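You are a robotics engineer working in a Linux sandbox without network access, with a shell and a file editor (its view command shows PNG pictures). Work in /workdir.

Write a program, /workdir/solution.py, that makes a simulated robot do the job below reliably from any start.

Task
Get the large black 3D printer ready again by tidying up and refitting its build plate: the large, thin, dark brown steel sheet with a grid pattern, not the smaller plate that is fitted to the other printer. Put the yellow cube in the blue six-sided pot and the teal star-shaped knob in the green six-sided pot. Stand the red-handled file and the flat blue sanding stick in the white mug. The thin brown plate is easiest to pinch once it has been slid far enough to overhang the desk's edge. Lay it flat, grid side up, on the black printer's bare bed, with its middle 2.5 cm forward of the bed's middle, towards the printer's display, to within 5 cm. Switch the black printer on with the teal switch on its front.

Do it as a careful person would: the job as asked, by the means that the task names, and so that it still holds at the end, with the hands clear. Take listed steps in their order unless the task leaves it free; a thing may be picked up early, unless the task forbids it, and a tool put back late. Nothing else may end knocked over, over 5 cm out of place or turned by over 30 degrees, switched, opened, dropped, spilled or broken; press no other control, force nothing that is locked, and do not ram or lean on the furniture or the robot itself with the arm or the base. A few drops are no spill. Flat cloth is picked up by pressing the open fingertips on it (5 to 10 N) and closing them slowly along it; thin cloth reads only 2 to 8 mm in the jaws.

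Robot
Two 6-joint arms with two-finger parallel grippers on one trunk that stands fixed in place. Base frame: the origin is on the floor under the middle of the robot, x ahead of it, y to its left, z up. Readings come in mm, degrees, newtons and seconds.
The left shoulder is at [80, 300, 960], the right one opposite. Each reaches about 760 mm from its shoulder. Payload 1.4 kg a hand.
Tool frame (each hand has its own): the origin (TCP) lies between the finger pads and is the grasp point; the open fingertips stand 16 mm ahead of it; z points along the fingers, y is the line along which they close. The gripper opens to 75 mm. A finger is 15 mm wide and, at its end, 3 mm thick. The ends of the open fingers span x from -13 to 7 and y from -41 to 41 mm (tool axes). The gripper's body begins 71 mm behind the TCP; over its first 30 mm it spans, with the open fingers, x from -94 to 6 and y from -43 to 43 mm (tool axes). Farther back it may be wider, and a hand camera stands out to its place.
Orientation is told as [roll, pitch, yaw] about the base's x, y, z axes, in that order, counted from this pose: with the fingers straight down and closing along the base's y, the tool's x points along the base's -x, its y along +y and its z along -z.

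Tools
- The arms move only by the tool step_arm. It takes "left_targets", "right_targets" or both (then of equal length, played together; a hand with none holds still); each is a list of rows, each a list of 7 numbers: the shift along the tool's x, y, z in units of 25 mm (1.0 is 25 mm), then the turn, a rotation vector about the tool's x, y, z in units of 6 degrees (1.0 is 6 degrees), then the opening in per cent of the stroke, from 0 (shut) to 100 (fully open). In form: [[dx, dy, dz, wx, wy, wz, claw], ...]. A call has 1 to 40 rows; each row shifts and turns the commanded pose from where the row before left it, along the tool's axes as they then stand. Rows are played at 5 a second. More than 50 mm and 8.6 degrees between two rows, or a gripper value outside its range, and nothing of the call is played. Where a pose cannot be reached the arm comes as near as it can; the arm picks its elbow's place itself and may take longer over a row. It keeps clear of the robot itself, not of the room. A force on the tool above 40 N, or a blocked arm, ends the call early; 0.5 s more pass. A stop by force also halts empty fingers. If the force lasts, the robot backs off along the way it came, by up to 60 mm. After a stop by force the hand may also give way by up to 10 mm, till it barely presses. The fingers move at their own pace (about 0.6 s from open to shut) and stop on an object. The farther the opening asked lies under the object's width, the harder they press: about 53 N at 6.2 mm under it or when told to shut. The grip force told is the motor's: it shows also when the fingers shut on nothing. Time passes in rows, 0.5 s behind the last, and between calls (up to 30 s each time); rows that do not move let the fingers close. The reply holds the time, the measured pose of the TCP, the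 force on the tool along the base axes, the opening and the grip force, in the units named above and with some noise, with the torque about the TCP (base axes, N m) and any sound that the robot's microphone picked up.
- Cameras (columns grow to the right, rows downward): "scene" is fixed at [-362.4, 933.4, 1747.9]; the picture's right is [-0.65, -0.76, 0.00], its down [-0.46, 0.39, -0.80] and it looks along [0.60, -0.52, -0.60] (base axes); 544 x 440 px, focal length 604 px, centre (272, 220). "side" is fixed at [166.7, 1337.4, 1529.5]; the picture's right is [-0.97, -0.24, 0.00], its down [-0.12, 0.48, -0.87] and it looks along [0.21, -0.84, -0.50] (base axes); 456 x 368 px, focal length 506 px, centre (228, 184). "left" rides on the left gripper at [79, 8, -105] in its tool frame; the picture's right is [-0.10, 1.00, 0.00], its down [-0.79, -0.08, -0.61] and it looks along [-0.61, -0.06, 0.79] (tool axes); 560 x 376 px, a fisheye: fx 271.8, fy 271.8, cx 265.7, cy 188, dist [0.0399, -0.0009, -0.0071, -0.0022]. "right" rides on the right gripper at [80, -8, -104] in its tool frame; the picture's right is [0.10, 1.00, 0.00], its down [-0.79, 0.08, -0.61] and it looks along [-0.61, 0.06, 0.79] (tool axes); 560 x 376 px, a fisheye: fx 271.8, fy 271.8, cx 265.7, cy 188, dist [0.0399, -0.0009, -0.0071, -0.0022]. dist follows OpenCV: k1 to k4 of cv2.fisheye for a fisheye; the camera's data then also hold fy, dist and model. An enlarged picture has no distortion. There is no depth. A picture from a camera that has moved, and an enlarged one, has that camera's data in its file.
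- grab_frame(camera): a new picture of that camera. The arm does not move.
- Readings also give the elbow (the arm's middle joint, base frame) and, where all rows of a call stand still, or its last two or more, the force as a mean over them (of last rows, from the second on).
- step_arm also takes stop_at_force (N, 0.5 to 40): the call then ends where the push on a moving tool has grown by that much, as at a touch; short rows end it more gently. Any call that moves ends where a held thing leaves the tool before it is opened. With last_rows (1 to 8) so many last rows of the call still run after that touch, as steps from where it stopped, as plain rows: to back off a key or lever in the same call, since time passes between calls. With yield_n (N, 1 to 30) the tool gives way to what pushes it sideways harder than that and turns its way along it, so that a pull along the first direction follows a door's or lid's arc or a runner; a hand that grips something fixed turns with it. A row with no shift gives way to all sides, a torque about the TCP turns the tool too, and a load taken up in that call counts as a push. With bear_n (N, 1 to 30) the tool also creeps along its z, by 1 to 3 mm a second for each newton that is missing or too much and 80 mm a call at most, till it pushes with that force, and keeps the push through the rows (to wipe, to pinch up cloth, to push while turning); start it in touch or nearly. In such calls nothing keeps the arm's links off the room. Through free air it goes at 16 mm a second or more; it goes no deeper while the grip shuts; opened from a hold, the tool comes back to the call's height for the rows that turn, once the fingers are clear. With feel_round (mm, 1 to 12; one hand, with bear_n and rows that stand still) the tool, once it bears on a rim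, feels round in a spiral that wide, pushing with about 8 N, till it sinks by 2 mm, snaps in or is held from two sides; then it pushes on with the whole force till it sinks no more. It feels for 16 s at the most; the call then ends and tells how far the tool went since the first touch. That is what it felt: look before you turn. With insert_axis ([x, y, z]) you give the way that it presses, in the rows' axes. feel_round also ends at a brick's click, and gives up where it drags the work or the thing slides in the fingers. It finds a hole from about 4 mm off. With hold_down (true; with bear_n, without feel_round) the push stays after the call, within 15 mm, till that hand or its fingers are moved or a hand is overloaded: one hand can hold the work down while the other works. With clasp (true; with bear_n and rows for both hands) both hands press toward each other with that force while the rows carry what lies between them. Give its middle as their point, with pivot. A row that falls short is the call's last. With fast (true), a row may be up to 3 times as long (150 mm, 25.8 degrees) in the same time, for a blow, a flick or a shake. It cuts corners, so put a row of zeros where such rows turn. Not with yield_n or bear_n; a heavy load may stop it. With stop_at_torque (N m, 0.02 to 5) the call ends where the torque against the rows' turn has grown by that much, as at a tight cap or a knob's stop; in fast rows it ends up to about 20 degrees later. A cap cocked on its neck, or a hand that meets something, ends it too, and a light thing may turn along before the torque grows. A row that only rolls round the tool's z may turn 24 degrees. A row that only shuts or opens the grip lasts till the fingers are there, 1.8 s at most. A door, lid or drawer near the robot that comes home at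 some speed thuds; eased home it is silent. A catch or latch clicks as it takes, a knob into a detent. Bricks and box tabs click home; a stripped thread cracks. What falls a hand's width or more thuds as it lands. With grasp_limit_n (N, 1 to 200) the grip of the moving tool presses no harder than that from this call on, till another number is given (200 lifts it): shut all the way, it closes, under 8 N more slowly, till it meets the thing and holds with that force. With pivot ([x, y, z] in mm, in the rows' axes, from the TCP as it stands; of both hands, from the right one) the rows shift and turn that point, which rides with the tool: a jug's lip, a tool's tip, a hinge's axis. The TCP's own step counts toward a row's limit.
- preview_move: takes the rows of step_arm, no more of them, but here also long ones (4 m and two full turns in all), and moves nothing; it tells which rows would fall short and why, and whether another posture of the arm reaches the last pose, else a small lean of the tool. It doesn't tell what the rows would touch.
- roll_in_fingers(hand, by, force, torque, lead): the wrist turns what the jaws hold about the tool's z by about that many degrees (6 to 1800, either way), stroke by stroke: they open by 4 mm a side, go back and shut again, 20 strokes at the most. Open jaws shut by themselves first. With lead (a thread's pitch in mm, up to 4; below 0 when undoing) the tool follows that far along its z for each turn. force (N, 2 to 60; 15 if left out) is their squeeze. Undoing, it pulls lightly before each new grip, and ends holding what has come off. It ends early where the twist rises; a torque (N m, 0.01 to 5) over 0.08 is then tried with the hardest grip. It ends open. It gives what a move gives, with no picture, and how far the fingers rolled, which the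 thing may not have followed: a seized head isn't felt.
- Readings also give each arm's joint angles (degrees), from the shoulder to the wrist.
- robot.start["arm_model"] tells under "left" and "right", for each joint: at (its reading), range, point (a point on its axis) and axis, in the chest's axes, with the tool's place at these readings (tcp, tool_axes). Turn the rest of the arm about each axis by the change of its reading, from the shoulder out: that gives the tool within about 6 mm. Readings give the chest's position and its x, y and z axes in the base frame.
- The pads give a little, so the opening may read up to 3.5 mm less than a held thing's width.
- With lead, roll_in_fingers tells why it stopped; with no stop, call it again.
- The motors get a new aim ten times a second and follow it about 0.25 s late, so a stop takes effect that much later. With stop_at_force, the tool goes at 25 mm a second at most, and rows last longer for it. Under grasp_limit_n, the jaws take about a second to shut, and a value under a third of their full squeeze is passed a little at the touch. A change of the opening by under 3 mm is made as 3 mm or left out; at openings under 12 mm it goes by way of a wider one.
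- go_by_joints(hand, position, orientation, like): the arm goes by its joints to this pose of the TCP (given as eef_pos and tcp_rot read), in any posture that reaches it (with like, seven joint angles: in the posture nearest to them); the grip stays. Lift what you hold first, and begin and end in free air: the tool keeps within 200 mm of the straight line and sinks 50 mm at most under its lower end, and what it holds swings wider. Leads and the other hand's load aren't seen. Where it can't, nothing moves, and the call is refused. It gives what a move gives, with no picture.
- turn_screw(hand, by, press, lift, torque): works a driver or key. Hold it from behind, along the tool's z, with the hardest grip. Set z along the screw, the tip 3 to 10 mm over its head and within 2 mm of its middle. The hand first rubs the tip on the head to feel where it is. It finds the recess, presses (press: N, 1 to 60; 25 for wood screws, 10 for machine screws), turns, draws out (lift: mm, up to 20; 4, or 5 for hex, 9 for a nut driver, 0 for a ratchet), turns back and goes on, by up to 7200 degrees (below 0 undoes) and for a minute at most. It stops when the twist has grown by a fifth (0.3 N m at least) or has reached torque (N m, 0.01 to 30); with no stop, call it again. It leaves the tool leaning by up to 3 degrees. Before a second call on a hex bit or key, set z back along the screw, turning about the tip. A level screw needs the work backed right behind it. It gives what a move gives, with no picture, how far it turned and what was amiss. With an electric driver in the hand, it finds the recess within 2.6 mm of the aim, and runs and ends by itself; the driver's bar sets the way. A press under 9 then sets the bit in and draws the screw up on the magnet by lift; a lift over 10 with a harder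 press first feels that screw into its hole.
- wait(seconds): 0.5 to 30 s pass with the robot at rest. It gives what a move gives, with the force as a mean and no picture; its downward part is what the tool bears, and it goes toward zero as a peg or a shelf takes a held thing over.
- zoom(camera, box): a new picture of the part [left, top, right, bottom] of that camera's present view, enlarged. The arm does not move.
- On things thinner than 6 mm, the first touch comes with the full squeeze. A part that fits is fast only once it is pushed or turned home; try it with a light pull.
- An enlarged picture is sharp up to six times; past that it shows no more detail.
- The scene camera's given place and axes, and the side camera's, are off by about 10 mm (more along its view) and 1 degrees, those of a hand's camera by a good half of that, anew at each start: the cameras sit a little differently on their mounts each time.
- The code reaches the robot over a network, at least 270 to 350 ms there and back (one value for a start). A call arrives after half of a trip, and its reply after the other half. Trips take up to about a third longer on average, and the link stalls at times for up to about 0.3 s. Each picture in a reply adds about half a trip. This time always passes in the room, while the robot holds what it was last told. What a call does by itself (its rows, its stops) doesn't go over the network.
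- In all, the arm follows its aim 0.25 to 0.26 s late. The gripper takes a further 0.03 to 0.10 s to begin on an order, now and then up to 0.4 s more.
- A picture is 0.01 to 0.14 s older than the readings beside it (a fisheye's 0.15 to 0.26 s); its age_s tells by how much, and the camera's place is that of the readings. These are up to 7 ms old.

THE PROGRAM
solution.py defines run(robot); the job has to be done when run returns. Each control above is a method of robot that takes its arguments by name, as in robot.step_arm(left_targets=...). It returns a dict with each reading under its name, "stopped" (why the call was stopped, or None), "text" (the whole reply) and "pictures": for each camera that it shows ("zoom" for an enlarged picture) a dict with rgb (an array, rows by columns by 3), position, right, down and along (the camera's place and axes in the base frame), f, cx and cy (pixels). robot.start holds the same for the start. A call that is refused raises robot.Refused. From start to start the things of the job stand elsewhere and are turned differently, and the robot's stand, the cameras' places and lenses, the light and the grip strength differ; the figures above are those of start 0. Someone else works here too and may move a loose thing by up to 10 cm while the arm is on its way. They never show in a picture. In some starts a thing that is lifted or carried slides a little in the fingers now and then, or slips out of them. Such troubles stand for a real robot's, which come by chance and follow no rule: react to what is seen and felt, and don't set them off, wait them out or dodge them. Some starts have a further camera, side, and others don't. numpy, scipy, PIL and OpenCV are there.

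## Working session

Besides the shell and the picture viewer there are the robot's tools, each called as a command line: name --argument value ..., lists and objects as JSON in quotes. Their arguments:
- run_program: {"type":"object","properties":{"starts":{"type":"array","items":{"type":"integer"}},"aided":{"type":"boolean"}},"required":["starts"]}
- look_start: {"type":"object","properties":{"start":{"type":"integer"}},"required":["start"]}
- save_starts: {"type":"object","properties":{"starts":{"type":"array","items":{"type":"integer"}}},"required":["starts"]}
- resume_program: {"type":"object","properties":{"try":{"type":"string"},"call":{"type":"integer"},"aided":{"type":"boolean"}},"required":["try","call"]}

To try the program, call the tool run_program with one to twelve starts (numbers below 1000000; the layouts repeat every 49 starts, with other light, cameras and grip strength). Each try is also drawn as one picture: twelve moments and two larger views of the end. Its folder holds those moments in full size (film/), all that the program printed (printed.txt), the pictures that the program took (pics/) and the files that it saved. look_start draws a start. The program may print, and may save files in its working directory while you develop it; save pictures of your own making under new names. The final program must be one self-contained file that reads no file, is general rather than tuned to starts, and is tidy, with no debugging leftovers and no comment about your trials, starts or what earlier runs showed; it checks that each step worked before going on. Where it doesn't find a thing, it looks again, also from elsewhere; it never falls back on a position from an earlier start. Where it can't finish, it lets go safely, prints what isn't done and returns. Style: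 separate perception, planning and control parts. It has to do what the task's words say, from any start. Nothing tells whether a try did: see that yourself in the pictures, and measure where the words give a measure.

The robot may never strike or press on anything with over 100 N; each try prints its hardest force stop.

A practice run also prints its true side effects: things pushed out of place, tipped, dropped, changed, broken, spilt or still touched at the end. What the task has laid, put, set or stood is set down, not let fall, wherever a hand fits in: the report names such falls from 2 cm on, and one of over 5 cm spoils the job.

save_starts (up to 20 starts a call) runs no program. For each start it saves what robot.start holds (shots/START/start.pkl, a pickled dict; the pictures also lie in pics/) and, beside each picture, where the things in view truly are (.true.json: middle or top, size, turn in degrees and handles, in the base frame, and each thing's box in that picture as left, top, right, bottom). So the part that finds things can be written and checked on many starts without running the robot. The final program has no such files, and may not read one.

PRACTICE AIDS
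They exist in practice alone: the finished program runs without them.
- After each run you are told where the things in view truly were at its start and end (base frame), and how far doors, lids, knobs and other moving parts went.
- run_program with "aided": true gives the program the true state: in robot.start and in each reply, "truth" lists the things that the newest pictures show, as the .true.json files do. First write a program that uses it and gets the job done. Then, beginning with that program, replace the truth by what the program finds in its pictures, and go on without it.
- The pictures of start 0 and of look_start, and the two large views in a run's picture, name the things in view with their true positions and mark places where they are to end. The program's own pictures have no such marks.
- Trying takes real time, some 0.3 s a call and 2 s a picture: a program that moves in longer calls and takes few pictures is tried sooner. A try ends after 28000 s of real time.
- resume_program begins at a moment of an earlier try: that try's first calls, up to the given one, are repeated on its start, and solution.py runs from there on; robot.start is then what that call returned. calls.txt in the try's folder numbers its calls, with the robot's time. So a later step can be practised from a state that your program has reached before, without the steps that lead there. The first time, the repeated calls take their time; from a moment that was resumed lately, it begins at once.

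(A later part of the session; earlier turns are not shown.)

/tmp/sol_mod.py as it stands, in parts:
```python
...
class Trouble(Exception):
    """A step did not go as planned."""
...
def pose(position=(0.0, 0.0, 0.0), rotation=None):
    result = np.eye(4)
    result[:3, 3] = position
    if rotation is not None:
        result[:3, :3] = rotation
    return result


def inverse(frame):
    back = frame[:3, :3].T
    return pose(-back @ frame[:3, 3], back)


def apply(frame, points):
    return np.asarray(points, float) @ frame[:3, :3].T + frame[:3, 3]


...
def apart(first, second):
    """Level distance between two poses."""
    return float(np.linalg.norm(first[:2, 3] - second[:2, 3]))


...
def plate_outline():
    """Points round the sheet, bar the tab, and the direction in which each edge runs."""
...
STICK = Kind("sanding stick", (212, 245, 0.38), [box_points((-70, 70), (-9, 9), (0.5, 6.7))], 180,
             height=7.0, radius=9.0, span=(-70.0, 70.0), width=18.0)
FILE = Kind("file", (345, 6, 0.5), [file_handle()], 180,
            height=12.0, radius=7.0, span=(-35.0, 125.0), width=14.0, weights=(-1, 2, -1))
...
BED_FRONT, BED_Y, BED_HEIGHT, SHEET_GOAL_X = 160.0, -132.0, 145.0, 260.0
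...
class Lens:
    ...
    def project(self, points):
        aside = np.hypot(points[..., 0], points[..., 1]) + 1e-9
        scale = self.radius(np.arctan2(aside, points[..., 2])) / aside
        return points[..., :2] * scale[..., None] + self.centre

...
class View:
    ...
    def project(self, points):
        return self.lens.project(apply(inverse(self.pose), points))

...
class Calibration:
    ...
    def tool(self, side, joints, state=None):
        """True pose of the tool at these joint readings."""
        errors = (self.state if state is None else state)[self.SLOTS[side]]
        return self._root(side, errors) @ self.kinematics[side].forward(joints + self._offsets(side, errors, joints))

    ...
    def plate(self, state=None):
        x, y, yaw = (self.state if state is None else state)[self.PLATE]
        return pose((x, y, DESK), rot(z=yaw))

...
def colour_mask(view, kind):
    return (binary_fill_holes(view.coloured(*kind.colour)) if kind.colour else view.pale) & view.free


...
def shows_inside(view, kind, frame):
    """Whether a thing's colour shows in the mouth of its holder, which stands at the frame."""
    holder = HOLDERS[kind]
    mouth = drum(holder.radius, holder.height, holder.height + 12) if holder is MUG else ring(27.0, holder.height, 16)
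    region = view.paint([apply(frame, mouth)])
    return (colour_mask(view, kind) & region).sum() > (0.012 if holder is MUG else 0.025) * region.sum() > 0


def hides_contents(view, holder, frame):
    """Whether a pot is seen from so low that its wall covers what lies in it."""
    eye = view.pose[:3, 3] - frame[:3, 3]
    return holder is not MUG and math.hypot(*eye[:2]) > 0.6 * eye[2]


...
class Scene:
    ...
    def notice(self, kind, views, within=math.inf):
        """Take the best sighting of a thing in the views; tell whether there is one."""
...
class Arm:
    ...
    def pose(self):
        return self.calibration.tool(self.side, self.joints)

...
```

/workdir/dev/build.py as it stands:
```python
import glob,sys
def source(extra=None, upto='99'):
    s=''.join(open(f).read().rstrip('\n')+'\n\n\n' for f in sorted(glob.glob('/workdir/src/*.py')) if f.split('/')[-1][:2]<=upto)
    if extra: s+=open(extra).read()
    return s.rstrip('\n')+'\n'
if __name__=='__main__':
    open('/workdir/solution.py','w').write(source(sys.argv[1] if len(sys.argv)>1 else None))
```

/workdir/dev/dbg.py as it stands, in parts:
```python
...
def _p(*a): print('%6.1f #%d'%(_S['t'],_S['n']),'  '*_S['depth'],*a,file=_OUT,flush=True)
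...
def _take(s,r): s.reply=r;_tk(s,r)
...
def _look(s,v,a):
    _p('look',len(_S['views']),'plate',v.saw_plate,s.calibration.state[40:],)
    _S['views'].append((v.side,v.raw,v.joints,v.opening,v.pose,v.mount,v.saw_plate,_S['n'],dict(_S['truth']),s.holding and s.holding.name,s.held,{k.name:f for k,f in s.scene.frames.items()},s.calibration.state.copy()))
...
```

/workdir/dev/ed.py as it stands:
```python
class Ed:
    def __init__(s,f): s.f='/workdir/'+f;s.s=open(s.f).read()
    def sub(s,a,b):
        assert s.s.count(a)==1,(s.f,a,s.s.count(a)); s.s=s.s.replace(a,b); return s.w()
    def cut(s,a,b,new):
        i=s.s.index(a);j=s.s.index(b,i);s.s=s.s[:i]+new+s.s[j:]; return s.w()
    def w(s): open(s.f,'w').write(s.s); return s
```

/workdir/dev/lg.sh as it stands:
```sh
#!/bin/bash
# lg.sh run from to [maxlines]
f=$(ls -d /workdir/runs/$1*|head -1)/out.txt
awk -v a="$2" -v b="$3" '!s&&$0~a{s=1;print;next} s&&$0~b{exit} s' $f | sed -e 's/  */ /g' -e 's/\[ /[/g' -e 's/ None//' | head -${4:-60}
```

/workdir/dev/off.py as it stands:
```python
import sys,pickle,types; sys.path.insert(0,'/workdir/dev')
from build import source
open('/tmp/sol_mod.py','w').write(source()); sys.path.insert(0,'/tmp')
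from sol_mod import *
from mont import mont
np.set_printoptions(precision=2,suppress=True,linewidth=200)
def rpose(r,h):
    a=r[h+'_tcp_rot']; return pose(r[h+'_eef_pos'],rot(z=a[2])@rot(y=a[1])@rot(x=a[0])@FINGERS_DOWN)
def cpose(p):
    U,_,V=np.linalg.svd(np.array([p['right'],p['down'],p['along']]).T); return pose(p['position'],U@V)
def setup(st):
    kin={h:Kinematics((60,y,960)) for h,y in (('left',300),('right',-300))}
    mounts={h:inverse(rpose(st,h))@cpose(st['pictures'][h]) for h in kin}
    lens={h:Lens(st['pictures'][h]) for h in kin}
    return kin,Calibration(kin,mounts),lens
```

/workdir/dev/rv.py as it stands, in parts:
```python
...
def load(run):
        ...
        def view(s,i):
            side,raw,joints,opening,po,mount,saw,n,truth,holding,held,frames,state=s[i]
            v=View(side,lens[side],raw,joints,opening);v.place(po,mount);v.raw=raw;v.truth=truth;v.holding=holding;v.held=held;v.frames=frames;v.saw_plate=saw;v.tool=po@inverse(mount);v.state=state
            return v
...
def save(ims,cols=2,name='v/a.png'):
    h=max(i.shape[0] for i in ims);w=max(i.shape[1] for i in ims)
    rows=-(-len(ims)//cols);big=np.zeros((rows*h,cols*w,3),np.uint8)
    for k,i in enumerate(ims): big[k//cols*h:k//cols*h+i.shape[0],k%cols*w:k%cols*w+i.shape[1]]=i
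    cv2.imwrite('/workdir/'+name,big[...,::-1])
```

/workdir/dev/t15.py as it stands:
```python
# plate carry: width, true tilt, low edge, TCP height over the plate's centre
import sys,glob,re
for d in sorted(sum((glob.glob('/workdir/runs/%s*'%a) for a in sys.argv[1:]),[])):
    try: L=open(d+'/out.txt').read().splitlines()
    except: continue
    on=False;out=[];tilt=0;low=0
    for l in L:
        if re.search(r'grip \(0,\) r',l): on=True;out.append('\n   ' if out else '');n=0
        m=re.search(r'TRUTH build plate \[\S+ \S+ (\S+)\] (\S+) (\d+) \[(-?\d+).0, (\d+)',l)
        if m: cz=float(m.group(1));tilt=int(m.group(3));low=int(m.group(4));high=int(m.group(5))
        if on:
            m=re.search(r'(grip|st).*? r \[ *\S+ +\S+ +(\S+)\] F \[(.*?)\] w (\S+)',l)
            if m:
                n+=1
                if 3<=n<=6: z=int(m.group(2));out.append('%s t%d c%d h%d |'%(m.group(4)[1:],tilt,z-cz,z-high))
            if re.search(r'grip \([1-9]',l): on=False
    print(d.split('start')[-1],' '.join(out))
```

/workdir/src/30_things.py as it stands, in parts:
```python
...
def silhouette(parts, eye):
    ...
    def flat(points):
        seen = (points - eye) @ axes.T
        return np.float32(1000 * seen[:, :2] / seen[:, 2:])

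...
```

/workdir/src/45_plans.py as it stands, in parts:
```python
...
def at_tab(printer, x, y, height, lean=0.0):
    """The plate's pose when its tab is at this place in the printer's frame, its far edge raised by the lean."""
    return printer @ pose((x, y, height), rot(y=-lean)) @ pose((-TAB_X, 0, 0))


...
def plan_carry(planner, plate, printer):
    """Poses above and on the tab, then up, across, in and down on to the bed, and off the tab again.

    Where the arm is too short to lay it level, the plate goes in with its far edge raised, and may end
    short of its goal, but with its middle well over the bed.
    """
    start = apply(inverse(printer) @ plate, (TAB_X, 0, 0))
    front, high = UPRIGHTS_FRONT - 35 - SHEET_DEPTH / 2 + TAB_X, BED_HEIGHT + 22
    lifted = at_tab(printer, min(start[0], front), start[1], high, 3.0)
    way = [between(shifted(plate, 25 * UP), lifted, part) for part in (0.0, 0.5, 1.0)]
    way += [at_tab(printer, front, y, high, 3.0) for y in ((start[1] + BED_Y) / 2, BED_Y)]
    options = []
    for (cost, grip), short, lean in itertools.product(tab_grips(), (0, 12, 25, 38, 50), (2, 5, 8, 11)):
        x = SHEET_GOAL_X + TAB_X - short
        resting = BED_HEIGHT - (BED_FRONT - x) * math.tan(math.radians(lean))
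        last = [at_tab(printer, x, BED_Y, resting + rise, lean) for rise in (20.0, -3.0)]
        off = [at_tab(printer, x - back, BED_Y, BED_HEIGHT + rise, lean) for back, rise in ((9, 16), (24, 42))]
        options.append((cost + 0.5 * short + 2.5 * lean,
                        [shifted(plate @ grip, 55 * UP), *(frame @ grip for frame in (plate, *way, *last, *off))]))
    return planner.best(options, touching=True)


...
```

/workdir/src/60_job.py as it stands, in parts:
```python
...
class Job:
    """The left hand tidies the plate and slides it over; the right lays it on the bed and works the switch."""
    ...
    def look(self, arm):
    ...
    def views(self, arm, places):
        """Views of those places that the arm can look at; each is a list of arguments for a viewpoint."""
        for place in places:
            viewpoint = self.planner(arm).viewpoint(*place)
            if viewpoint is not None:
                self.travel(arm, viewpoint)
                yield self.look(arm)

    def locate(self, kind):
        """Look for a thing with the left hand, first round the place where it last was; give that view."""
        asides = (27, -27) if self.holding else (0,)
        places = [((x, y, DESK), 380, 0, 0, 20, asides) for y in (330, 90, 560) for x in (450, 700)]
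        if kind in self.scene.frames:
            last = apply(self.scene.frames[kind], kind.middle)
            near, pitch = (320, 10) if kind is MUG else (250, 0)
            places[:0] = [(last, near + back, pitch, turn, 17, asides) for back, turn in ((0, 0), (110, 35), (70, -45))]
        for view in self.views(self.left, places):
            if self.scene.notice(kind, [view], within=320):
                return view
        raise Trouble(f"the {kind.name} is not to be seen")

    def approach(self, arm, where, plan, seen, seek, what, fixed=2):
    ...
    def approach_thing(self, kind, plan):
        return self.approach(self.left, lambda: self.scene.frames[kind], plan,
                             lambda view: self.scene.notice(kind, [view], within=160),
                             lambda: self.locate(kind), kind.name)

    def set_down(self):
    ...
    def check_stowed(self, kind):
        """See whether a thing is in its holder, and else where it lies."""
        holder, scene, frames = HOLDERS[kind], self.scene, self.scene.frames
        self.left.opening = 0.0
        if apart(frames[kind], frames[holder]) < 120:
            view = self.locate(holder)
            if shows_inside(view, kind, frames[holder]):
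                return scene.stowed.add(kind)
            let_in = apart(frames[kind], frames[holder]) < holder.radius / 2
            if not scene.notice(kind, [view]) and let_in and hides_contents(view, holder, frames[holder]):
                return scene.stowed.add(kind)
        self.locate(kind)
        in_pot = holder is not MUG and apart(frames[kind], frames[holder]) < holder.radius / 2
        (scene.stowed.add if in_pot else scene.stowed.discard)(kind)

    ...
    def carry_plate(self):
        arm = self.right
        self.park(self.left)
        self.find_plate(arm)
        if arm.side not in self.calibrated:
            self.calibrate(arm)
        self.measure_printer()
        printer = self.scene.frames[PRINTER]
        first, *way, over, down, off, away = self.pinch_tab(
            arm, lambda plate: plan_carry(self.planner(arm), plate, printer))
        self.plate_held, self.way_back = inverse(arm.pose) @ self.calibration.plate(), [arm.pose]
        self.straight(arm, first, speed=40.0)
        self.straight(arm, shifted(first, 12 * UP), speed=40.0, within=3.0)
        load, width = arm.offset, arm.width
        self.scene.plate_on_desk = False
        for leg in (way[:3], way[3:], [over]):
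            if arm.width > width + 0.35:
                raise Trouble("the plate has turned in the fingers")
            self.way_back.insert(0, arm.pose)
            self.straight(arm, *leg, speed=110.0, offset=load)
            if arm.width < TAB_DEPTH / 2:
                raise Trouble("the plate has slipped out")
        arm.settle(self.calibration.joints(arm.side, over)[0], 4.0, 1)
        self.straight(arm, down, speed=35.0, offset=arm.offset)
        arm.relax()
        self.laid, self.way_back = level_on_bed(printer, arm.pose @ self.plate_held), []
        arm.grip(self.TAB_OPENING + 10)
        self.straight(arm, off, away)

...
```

```bash
cd /workdir/dev; cat > /tmp/e.py <<'E'
import sys;sys.path.insert(0,'/workdir/dev')
from ed import Ed
e=Ed('src/45_plans.py')
e.sub("TAB_X, BED_HEIGHT + 22\n    lifted = at_tab(printer, min(start[0], front), start[1], high, 3.0)","TAB_X, BED_HEIGHT + 42\n    lifted = at_tab(printer, min(start[0], front), start[1], high, 6.0)")
e.sub("front, y, high, 3.0)","front, y, high, 6.0)")
e=Ed('src/60_job.py')
e.sub('''        self.plate_held, self.way_back = inverse(arm.pose) @ self.calibration.plate(), [arm.pose]
''','''        self.plate_held, self.way_back, width = inverse(arm.pose) @ self.calibration.plate(), [arm.pose], arm.width
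''')
e.sub("load, width = arm.offset, arm.width","load = arm.offset")
E
python3 /tmp/e.py; python3 t7.py 3 | tail -6
cp dbg.py inj2.py; cat >> inj2.py <<'E'

# ---- extra looks with the plate in hand, and a sag made by easing the grip ----
_st2=Job.straight;_K={'n':0}
def _straight2(s,arm,*g,**k):
    _st2(s,arm,*g,**k)
    if arm is s.right and s.way_back:
        _K['n']+=1
        if _K['n']==2+int(arm.robot.start['pictures']['left']['rgb'].sum())%3:
            for lim in (22,200):
                r=arm.robot.step_arm(right_targets=[[0]*7],grasp_limit_n=lim);arm._take(r);_p('EASE',lim,arm.width,r['right_grasp_force'])
        v=arm.look();h=s.held;s.held=s.plate_held;_look(s,v,arm);s.held=h
Job.straight=_straight2
E
cd ..; python3 dev/build.py dev/inj2.py
```

```text
gap [14. 26. 26. 26. 26. 26. 26.]
short [ 0.  0.  0.  3. 13. 51. 53.]
lean [ 2.  2.  2.  5.  8. 11. 11.]
carry elbow [37. 39. 42. 45. 51. 58. 85.]
carry pitch [-22. -19.   0.   0.  12.  24.  24.]
[]
```

```bash
cd /workdir; dev/lg.sh 025_start226 "stand_in_mug sanding" "hand_over" 60 | grep -E "look|find|inside|lean|locate|!" | cut -c1-90 | head -24; dev/lg.sh 025_start275 "stand_in_mug sanding" "hand_over" 60 | grep -E "look|inside|lean" | cut -c1-60 | head -8
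```

```text
 148.2 #76 locate white mug
 153.2 #78 look 21 plate False [495.3 91.5 -0.4]
 153.2 #78 find white mug 0.44 [792.6 323.9 739.9] -15
 153.2 #78 lean 0 0.00
 167.7 #86 look 22 plate False [495.3 91.5 -0.4]
 171.6 #88 locate white mug
 174.3 #90 look 23 plate False [495.3 91.5 -0.4]
 174.3 #90 find white mug 0.57 [794.6 321.7 740. ] -16
 174.3 #90 lean 12 0.03
 174.3 #90 lean 162 0.95
 174.3 #90 inside False
 174.3 #90 locate sanding stick
 176.5 #92 look 24 plate False [495.3 91.5 -0.4]
 179.1 #94 look 25 plate False [495.3 91.5 -0.4]
 181.8 #96 look 26 plate True [495.3 91.5 -0.4]
 185.4 #98 look 27 plate True [495.4 91.4 -0.3]
 188.4 #100 look 28 plate True [495.4 91.4 -0.3]
 191.8 #102 look 29 plate True [495.4 91.4 -0.3]
 194.8 #104 look 30 plate False [495.4 91.4 -0.3]
 194.8 #104 find sanding stick 0.48 [1012.3 464.1 741. ] 41
 199.0 #106 look 31 plate True [495.4 91.4 -0.3]
 202.2 #108 look 32 plate False [495.4 91.4 -0.3]
 202.2 #108 ! the sanding stick is not to be seen
 204.0 #109 locate white mug
 162.7 #82 look 22 plate False [501.1 91.6 0.4]
 162.7 #82 lean 0 0.00
 177.8 #90 look 23 plate False [501.1 91.6 0.4]
 184.4 #94 look 24 plate False [501.1 91.6 0.4]
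 184.4 #94 lean 162 0.97
 184.4 #94 lean 132 0.06
 184.4 #94 inside False
 186.8 #96 look 25 plate False [501.1 91.6 0.4]
```

```bash
cd /workdir/dev; cat > /tmp/a.py <<'E'
import sys;sys.path.insert(0,'/workdir/dev')
from rv import *
ims=[]
for run,idx in (('025_start226',(21,23)),('025_start275',(22,24))):
    R=load(run)
    for i in idx:
        v=R.view(i);m=v.frames['white mug'];p=v.project(apply(m,(0,0,100)));x,y=int(p[0]),int(p[1])
        im=v.raw.copy();im2=im.copy();im2[colour_mask(v,STICK)]=(0,255,0);im2[colour_mask(v,FILE)]=(255,255,0)
        pad=lambda a:cv2.resize(np.pad(a,((80,80),(80,80),(0,0)))[y:y+160,x:x+160],None,fx=2,fy=2,interpolation=cv2.INTER_CUBIC)
        ims+=[pad(im),pad(im2)]
        print((v.pose[:3,3]-m[:3,3]).round(),[(v.hue[y+dy,x].round(),v.saturation[y+dy,x].round(2),v.value[y+dy,x].round()) for dy in (-10,0,10,20)])
save(ims,4)
E
python3 /tmp/a.py | sed 's/np.float32//g'
```

```text
[-257.  139.  168.] [((355.0), (0.32), (106.0)), ((356.0), (0.15), (147.0)), ((3.0), (0.54), (229.0)), ((3.0), (0.59), (230.0))]
[-283.   -9.  182.] [((358.0), (0.19), (91.0)), ((1.0), (0.08), (100.0)), ((336.0), (0.15), (175.0)), ((338.0), (0.16), (183.0))]
[-258.  139.  168.] [((3.0), (0.27), (130.0)), ((9.0), (0.23), (163.0)), ((4.0), (0.51), (254.0)), ((5.0), (0.58), (253.0))]
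[-283.  -11.  184.] [((3.0), (0.24), (96.0)), ((12.0), (0.17), (120.0)), ((349.0), (0.18), (208.0)), ((347.0), (0.18), (212.0))]
```

View /workdir/v/a.png

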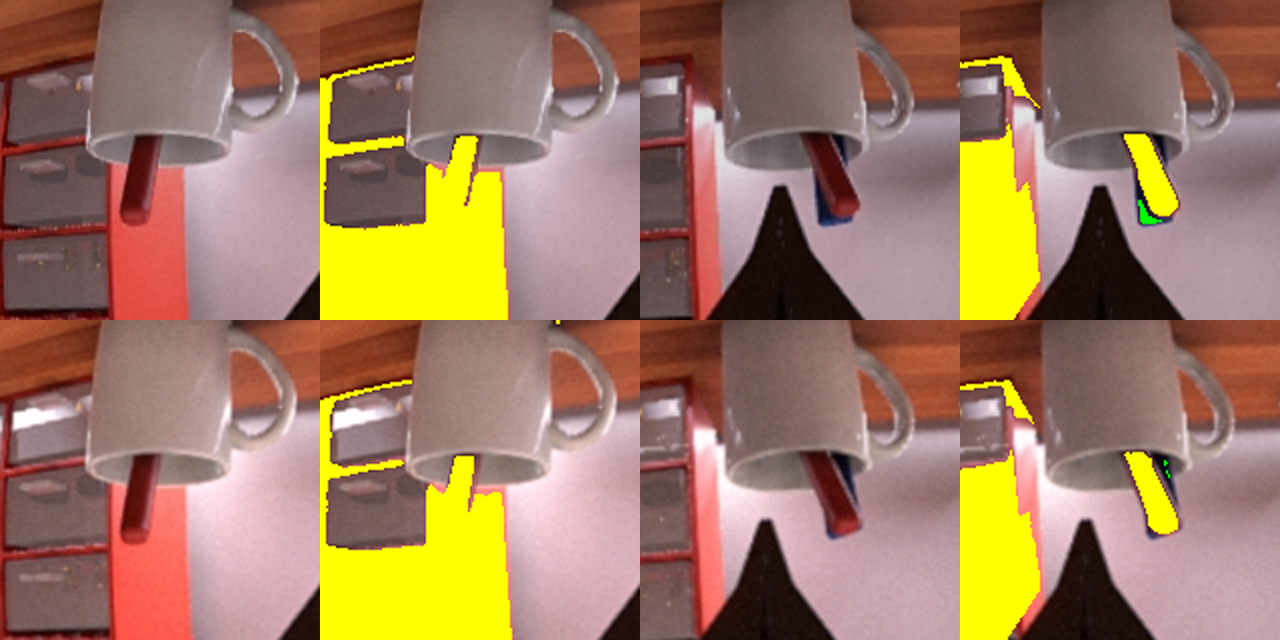

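```bash
cd /workdir/dev; cat > /tmp/e.py <<'E'
import sys;sys.path.insert(0,'/workdir/dev')
from ed import Ed
e=Ed('src/60_job.py')
e.sub('''    def locate(self, kind):
        """Look for a thing with the left hand, first round the place where it last was; give that view."""
''','''    def sightings(self, kind):
        """The left hand's views that show a thing, first from round the place where it last was."""
''')
e.sub('''        for view in self.views(self.left, places):
            if self.scene.notice(kind, [view], within=320):
                return view
        raise Trouble(f"the {kind.name} is not to be seen")
''','''        return (view for view in self.views(self.left, places) if self.scene.notice(kind, [view], within=320))

    def locate(self, kind):
        if not any(self.sightings(kind)):
            raise Trouble(f"the {kind.name} is not to be seen")
''')
e.cut('''        if apart(frames[kind], frames[holder]) < 120:''','''        self.locate(kind)
        in_pot''','''        for view in itertools.islice(self.sightings(holder), 3 if apart(frames[kind], frames[holder]) < 120 else 0):
            let_in = apart(frames[kind], frames[holder]) < holder.radius / 2
            if shows_inside(view, kind, frames[holder]):
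                return scene.stowed.add(kind)
            if scene.notice(kind, [view]):
                break
            if let_in and hides_contents(view, holder, frames[holder]):
                return scene.stowed.add(kind)
''')
e.sub('''"""See whether a thing is in its holder, and else where it lies."""''','''"""See whether a thing is in its holder, from several sides if need be, and else where it lies."""''')
E
python3 /tmp/e.py; cd ..; grep -n "self.locate\|sightings" src/60_job.py; python3 dev/build.py dev/inj2.py
```

```text
86:    def sightings(self, kind):
97:        if not any(self.sightings(kind)):
123:                             lambda: self.locate(kind), kind.name)
228:                self.attempt(self.left, lambda: self.locate(kind))
290:                self.locate(MUG)
310:            self.locate(unseen)
318:        for view in itertools.islice(self.sightings(holder), 3 if apart(frames[kind], frames[holder]) < 120 else 0):
326:        self.locate(kind)
```

run_program --starts '[275,279,235,236]' --aided true

```text
start 275: the program ran to its end; ended at 313 s after 166 calls; force stops 0; side effects: none; picture: runs/026_start275/film.png
truly, at the start (base frame, mm): test cube middle [555.0, 171.0, 754.0], turned -90.0 degrees; printed plant pot middle [453.0, 423.0, 768.0], turned -63.0 degrees; printed star knob middle [555.0, 101.0, 753.0], turned -90.0 degrees; printed plant pot middle [599.0, 380.0, 768.0], turned -75.0 degrees; hand file middle [435.0, 116.0, 747.0], turned -90.0 degrees; mug middle [803.0, 340.0, 787.0], turned 73.0 degrees; sanding stick middle [490.0, 121.0, 745.0], turned -90.0 degrees; build plate middle [488.0, 91.0, 746.0], turned -90.0 degrees; portal printer bed compartment top [728.0, -240.0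, 885.0], turned -90.0 degrees; portal printer power switch middle [455.0, -108.0, 794.0], slid to 0.0 (shut 0.0, open 14.0); portal printer print button middle [461.0, -295.0, 796.0], slid to -0.0 (shut 0.0, open 3.0); portal printer heat button middle [461.0, -335.0, 796.0], slid to -0.0 (shut 0.0, open 3.0); portal printer level button middle [461.0, -375.0, 796.0], slid to -0.0 (shut 0.0, open 3.0); middle desk unit top drawer middle [578.0, 282.0, 627.0], slid to 0.0 (shut 0.0, open 400.0); filament spool middle [525.0, -618.0, 858.0], turned -172.0 degrees; portal printer bed middle [740.0, -240.0, 875.0], slid to -70.0 (shut -70.0, open 90.0)
truly, at the end (base frame, mm): test cube middle [456.0, 421.0, 756.0], turned -74.0 degrees; printed plant pot middle [455.0, 421.0, 768.0], turned -65.0 degrees; printed star knob middle [598.0, 381.0, 756.0], turned -62.0 degrees; printed plant pot middle [599.0, 380.0, 768.0], turned -75.0 degrees; hand file middle [785.0, 326.0, 814.0], turned -19.0 degrees; mug middle [803.0, 340.0, 787.0], turned 73.0 degrees; sanding stick middle [792.0, 340.0, 814.0], turned 0.0 degrees; build plate middle [695.0, -239.0, 891.0], turned -89.0 degrees; portal printer bed compartment top [728.0, -240.0, 885.0], turned -90.0 degrees; portal printer power switch middle [455.0, -122.0, 794.0], slid to 14.0 (shut 0.0, open 14.0); filament spool middle [525.0, -618.0, 858.0], turned -172.0 degrees; spool stand front roller middle [471.0, -626.0, 762.0], turned to 0.4 degrees (shut 0.0, open 360.0); portal printer level button middle [461.0, -375.0, 796.0], slid to -0.0 (shut 0.0, open 3.0); portal printer heat button middle [461.0, -335.0, 796.0], slid to -0.0 (shut 0.0, open 3.0); spool stand middle [525.0, -618.0, 760.0], turned -82.0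 degrees; portal printer print button middle [461.0, -295.0, 796.0], slid to -0.0 (shut 0.0, open 3.0)
truly, parts that move: portal printer power switch slides from 0 (shut) to 14 (open) mm: 0 at the start, 0 to 14 on the way, 14 at the end; portal printer print button slides from 0 (shut) to 3 (open) mm: -0 at the start, -0 to -0 on the way, -0 at the end; portal printer heat button slides from 0 (shut) to 3 (open) mm: -0 at the start, -0 to -0 on the way, -0 at the end; portal printer level button slides from 0 (shut) to 3 (open) mm: -0 at the start, -0 to -0 on the way, -0 at the end; middle desk unit top drawer slides from 0 (shut) to 400 (open) mm: 0 at the start, 0 to 0 on the way, 0 at the end; portal printer bed slides from -70 (shut) to 90 (open) mm: -70 at the start, -70 to -70 on the way, -70 at the end; portal printer gantry slides from 0 (shut) to 250 (open) mm: 250 at the start, 250 to 250 on the way, 250 at the end; spool stand front roller turns from 0 (shut) to 360 (open) degrees: 0.4 at the start, 0.4 to 0.4 on the way, 0.4 at the end
All done.
time 312.2

start 279: the program ran to its end; ended at 292 s after 162 calls; force stops 0; side effects: none; picture: runs/026_start279/film.png
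truly, at the start (base frame, mm): test cube middle [605.0, 87.0, 754.0], turned -90.0 degrees; printed plant pot middle [460.0, 249.0, 768.0], turned 48.0 degrees; printed star knob middle [605.0, 17.0, 753.0], turned -90.0 degrees; printed plant pot middle [563.0, 324.0, 768.0], turned 90.0 degrees; hand file middle [485.0, 32.0, 747.0], turned -90.0 degrees; mug middle [726.0, 331.0, 787.0], turned -158.0 degrees; sanding stick middle [540.0, 37.0, 745.0], turned -90.0 degrees; build plate middle [538.0, 7.0, 746.0], turned -90.0 degrees; portal printer bed compartment top [778.0, -340.0, 885.0], turned -90.0 degrees; portal printer power switch middle [505.0, -208.0, 794.0], slid to 0.0 (shut 0.0, open 14.0); portal printer print button middle [511.0, -395.0, 796.0], slid to -0.0 (shut 0.0, open 3.0); portal printer heat button middle [511.0, -435.0, 796.0], slid to -0.0 (shut 0.0, open 3.0); portal printer level button middle [511.0, -475.0, 796.0], slid to -0.0 (shut 0.0, open 3.0); middle desk unit top drawer middle [628.0, 182.0, 627.0], slid to 0.0 (shut 0.0, open 400.0); portal printer bed middle [790.0, -340.0, 875.0], slid to -70.0 (shut -70.0, open 90.0); left desk unit top drawer middle [628.0, 550.0, 627.0], slid to 0.0 (shut 0.0, open 400.0)
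truly, at the end (base frame, mm): test cube middle [458.0, 249.0, 756.0], turned -97.0 degrees; printed plant pot middle [461.0, 247.0, 768.0], turned 48.0 degrees; printed star knob middle [563.0, 324.0, 756.0], turned -64.0 degrees; printed plant pot middle [563.0, 324.0, 768.0], turned 90.0 degrees; hand file middle [732.0, 346.0, 814.0], turned -44.0 degrees; mug middle [726.0, 331.0, 787.0], turned -158.0 degrees; sanding stick middle [728.0, 326.0, 817.0], turned 20.0 degrees; build plate middle [748.0, -338.0, 891.0], turned -90.0 degrees; portal printer bed compartment top [778.0, -340.0, 885.0], turned -90.0 degrees; portal printer power switch middle [505.0, -221.0, 794.0], slid to 13.2 (shut 0.0, open 14.0); portal printer level button middle [511.0, -475.0, 796.0], slid to -0.0 (shut 0.0, open 3.0); portal printer heat button middle [511.0, -435.0, 796.0], slid to -0.0 (shut 0.0, open 3.0); portal printer print button middle [511.0, -395.0, 796.0], slid to -0.0 (shut 0.0, open 3.0); filament spool middle [575.0, -718.0, 858.0], turned -172.0 degrees; spool stand middle [575.0, -718.0, 760.0], turned -82.0 degrees
truly, parts that move: portal printer power switch slides from 0 (shut) to 14 (open) mm: 0 at the start, 0 to 13.2 on the way, 13.2 at the end; portal printer print button slides from 0 (shut) to 3 (open) mm: -0 at the start, -0 to -0 on the way, -0 at the end; portal printer heat button slides from 0 (shut) to 3 (open) mm: -0 at the start, -0 to -0 on the way, -0 at the end; portal printer level button slides from 0 (shut) to 3 (open) mm: -0 at the start, -0 to -0 on the way, -0 at the end; middle desk unit top drawer slides from 0 (shut) to 400 (open) mm: 0 at the start, 0 to 0 on the way, 0 at the end; portal printer bed slides from -70 (shut)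 to 90 (open) mm: -70 at the start, -70 to -70 on the way, -70 at the end; left desk unit top drawer slides from 0 (shut) to 400 (open) mm: 0 at the start, 0 to 0 on the way, 0 at the end; portal printer gantry slides from 0 (shut) to 250 (open) mm: 250 at the start, 250 to 250 on the way, 250 at the end
All done.
time 291.0

start 235: the program ran to its end; ended at 295 s after 157 calls; force stops 0; side effects: none; picture: runs/026_start235/film.png
truly, at the start (base frame, mm): test cube middle [505.0, 320.0, 754.0], turned -90.0 degrees; printed plant pot middle [353.0, 516.0, 768.0], turned -170.0 degrees; printed star knob middle [505.0, 250.0, 753.0], turned -90.0 degrees; printed plant pot middle [472.0, 548.0, 768.0], turned -175.0 degrees; hand file middle [385.0, 265.0, 747.0], turned -90.0 degrees; mug middle [682.0, 364.0, 787.0], turned -101.0 degrees; sanding stick middle [440.0, 270.0, 745.0], turned -90.0 degrees; build plate middle [438.0, 240.0, 746.0], turned -90.0 degrees; portal printer bed compartment top [678.0, -290.0, 885.0], turned -90.0 degrees; portal printer power switch middle [405.0, -158.0, 794.0], slid to 0.0 (shut 0.0, open 14.0); portal printer print button middle [411.0, -345.0, 796.0], slid to -0.0 (shut 0.0, open 3.0); portal printer heat button middle [411.0, -385.0, 796.0], slid to -0.0 (shut 0.0, open 3.0); portal printer level button middle [411.0, -425.0, 796.0], slid to -0.0 (shut 0.0, open 3.0); portal printer bed middle [690.0, -290.0, 875.0], slid to -70.0 (shut -70.0, open 90.0); desk light power switch middle [321.0, 893.0, 694.0], slid to 14.0 (shut 0.0, open 14.0); filament spool middle [475.0, -668.0, 858.0], turned -172.0 degrees
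truly, at the end (base frame, mm): test cube middle [352.0, 515.0, 756.0], turned -54.0 degrees; printed plant pot middle [353.0, 516.0, 768.0], turned -170.0 degrees; printed star knob middle [471.0, 549.0, 756.0], turned -53.0 degrees; printed plant pot middle [471.0, 548.0, 768.0], turned -175.0 degrees; hand file middle [674.0, 375.0, 814.0], turned 43.0 degrees; mug middle [682.0, 364.0, 787.0], turned -101.0 degrees; sanding stick middle [676.0, 396.0, 817.0], turned -96.0 degrees; build plate middle [651.0, -290.0, 891.0], turned -90.0 degrees; portal printer bed compartment top [678.0, -290.0, 885.0], turned -90.0 degrees; portal printer power switch middle [405.0, -172.0, 794.0], slid to 14.0 (shut 0.0, open 14.0); portal printer level button middle [411.0, -425.0, 796.0], slid to -0.0 (shut 0.0, open 3.0); filament spool middle [475.0, -668.0, 858.0], turned -172.0 degrees; portal printer heat button middle [411.0, -385.0, 796.0], slid to -0.0 (shut 0.0, open 3.0); spool stand front roller middle [421.0, -676.0, 762.0], turned to 0.4 degrees (shut 0.0, open 360.0); portal printer print button middle [411.0, -345.0, 796.0], slid to -0.0 (shut 0.0, open 3.0); spool stand middle [475.0, -668.0, 760.0], turned -82.0 degrees
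truly, parts that move: portal printer power switch slides from 0 (shut) to 14 (open) mm: 0 at the start, 0 to 14 on the way, 14 at the end; portal printer print button slides from 0 (shut) to 3 (open) mm: -0 at the start, -0 to -0 on the way, -0 at the end; portal printer heat button slides from 0 (shut) to 3 (open) mm: -0 at the start, -0 to -0 on the way, -0 at the end; portal printer level button slides from 0 (shut) to 3 (open) mm: -0 at the start, -0 to -0 on the way, -0 at the end; portal printer bed slides from -70 (shut) to 90 (open) mm: -70 at the start, -70 to -70 on the way, -70 at the end; desk light power switch slides from 0 (shut) to 14 (open) mm: 14 at the start, 14 to 14 on the way, 14 at the end; portal printer gantry slides from 0 (shut) to 250 (open) mm: 250 at the start, 250 to 250 on the way, 250 at the end; portal printer print head slides from -135 (shut) to 135 (open) mm: 130 at the start, 130 to 130 on the way, 130 at the end
All done.
time 294.1

start 236: the program ran to its end; ended at 290 s after 156 calls; force stops 0; side effects: none; picture: runs/026_start236/film.png
truly, at the start (base frame, mm): test cube middle [555.0, 164.0, 754.0], turned -90.0 degrees; printed plant pot middle [398.0, 361.0, 768.0], turned -135.0 degrees; printed star knob middle [555.0, 94.0, 753.0], turned -90.0 degrees; printed plant pot middle [547.0, 302.0, 768.0], turned -13.0 degrees; hand file middle [435.0, 109.0, 747.0], turned -90.0 degrees; mug middle [785.0, 366.0, 787.0], turned 19.0 degrees; sanding stick middle [490.0, 114.0, 745.0], turned -90.0 degrees; build plate middle [488.0, 84.0, 746.0], turned -90.0 degrees; portal printer bed compartment top [728.0, -290.0, 885.0], turned -90.0 degrees; portal printer power switch middle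 [455.0, -158.0, 794.0], slid to 0.0 (shut 0.0, open 14.0); portal printer print button middle [461.0, -345.0, 796.0], slid to -0.0 (shut 0.0, open 3.0); portal printer heat button middle [461.0, -385.0, 796.0], slid to -0.0 (shut 0.0, open 3.0); portal printer level button middle [461.0, -425.0, 796.0], slid to -0.0 (shut 0.0, open 3.0); middle desk unit top drawer middle [578.0, 232.0, 627.0], slid to 0.0 (shut 0.0, open 400.0); portal printer bed middle [740.0, -290.0, 875.0], slid to -70.0 (shut -70.0, open 90.0); filament spool middle [525.0, -668.0, 858.0], turned -172.0 degrees
truly, at the end (base frame, mm): test cube middle [397.0, 358.0, 756.0], turned -81.0 degrees; printed plant pot middle [398.0, 359.0, 768.0], turned -135.0 degrees; printed star knob middle [547.0, 301.0, 756.0], turned -76.0 degrees; printed plant pot middle [547.0, 302.0, 768.0], turned -13.0 degrees; hand file middle [756.0, 354.0, 814.0], turned 33.0 degrees; mug middle [785.0, 366.0, 787.0], turned 19.0 degrees; sanding stick middle [761.0, 377.0, 817.0], turned -145.0 degrees; build plate middle [700.0, -290.0, 891.0], turned -90.0 degrees; portal printer bed compartment top [728.0, -290.0, 885.0], turned -90.0 degrees; portal printer power switch middle [455.0, -172.0, 794.0], slid to 14.0 (shut 0.0, open 14.0); portal printer level button middle [461.0, -425.0, 796.0], slid to -0.0 (shut 0.0, open 3.0); filament spool middle [525.0, -668.0, 858.0], turned -172.0 degrees; portal printer heat button middle [461.0, -385.0, 796.0], slid to -0.0 (shut 0.0, open 3.0); spool stand front roller middle [471.0, -676.0, 762.0], turned to 0.4 degrees (shut 0.0, open 360.0); portal printer print button middle [461.0, -345.0, 796.0], slid to -0.0 (shut 0.0, open 3.0); spool stand middle [525.0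, -668.0, 760.0], turned -82.0 degrees
truly, parts that move: portal printer power switch slides from 0 (shut) to 14 (open) mm: 0 at the start, 0 to 14 on the way, 14 at the end; portal printer print button slides from 0 (shut) to 3 (open) mm: -0 at the start, -0 to -0 on the way, -0 at the end; portal printer heat button slides from 0 (shut) to 3 (open) mm: -0 at the start, -0 to -0 on the way, -0 at the end; portal printer level button slides from 0 (shut) to 3 (open) mm: -0 at the start, -0 to -0 on the way, -0 at the end; middle desk unit top drawer slides from 0 (shut) to 400 (open) mm: 0 at the start, 0 to 0 on the way, 0 at the end; portal printer bed slides from -70 (shut) to 90 (open) mm: -70 at the start, -70 to -70 on the way, -70 at the end; portal printer gantry slides from 0 (shut) to 250 (open) mm: 250 at the start, 250 to 250 on the way, 250 at the end; portal printer print head slides from -135 (shut) to 135 (open) mm: 130 at the start, 130 to 130 on the way, 130 at the end
All done.
time 289.3
```

```bash
cd /workdir; python3 dev/t15.py 026; grep -h "EASE" runs/026*/out.txt | cut -c1-50; dev/lg.sh 026_start279 "switch_on" "end" 40 | grep -E "travel|st r|TRUTH"; cd dev; cat > /tmp/a.py <<'E'
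import sys;sys.path.insert(0,'/workdir/dev')
from rv import *
ims=[]
for run in ('026_start275','026_start279','026_start235'):
    R=load(run);idx=[i for i in range(len(R)) if R[i][0]=='right' and 20<R[i][3]<30]
    for i in idx[1:4]:
        v=R.view(i);im=v.raw.copy()
        for p in v.project(apply(v.tool@v.held,plate_outline()[0])): cv2.circle(im,(int(p[0]+.5),int(p[1]+.5)),1,(0,255,0),-1)
        ims.append(im)
save(ims,3)
E
python3 /tmp/a.py
```

```text
235  4.6 t1 c19 h9 | 4.6 t5 c2 h-17 | 4.6 t4 c2 h-17 | 4.6 t1 c15 h5 |
236  4.7 t1 c16 h6 | 4.7 t4 c4 h-14 | 4.7 t4 c5 h-11 | 4.7 t5 c6 h-15 |
275  4.4 t1 c18 h7 | 4.4 t6 c1 h-20 | 4.4 t6 c1 h-22 | 4.4 t3 c11 h-5 |
279  4.6 t2 c17 h6 | 4.6 t4 c5 h-12 | 4.6 t3 c5 h-10 | 4.6 t5 c4 h-15 |
 247.3 #128    EASE 22 25.0 23.2
 248.8 #129    EASE 200 24.6 54.0
 238.9 #125    EASE 22 24.8 21.3
 240.0 #126    EASE 200 24.7 50.2
 253.2 #131    EASE 22 24.7 25.2
 254.7 #132    EASE 200 24.4 55.8
 230.4 #125    EASE 22 25.0 21.8
 231.4 #126    EASE 200 24.6 51.4
 271.8 #150 travel -0.5233294763486964
 280.2 #156 st r [494 -195 795] F [1 1 -3] w 0.0 err [-1. -2.6 -2.7] 0.5
 282.8 #157 TRUTH portal printer power switch [505.0, -221.0, 794.0] None None 13.2
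 282.8 #157 st r [495 -215 798] F [3 4 -2] w 0.0 err [-0.2 7.6 -0.6] 1.3
 285.1 #158 st r [478 -209 822] F [3 0 -2] w 0.0 err [0.6 1. 0.6] 0.2
 287.1 #160 travel 12.874161348939793
```

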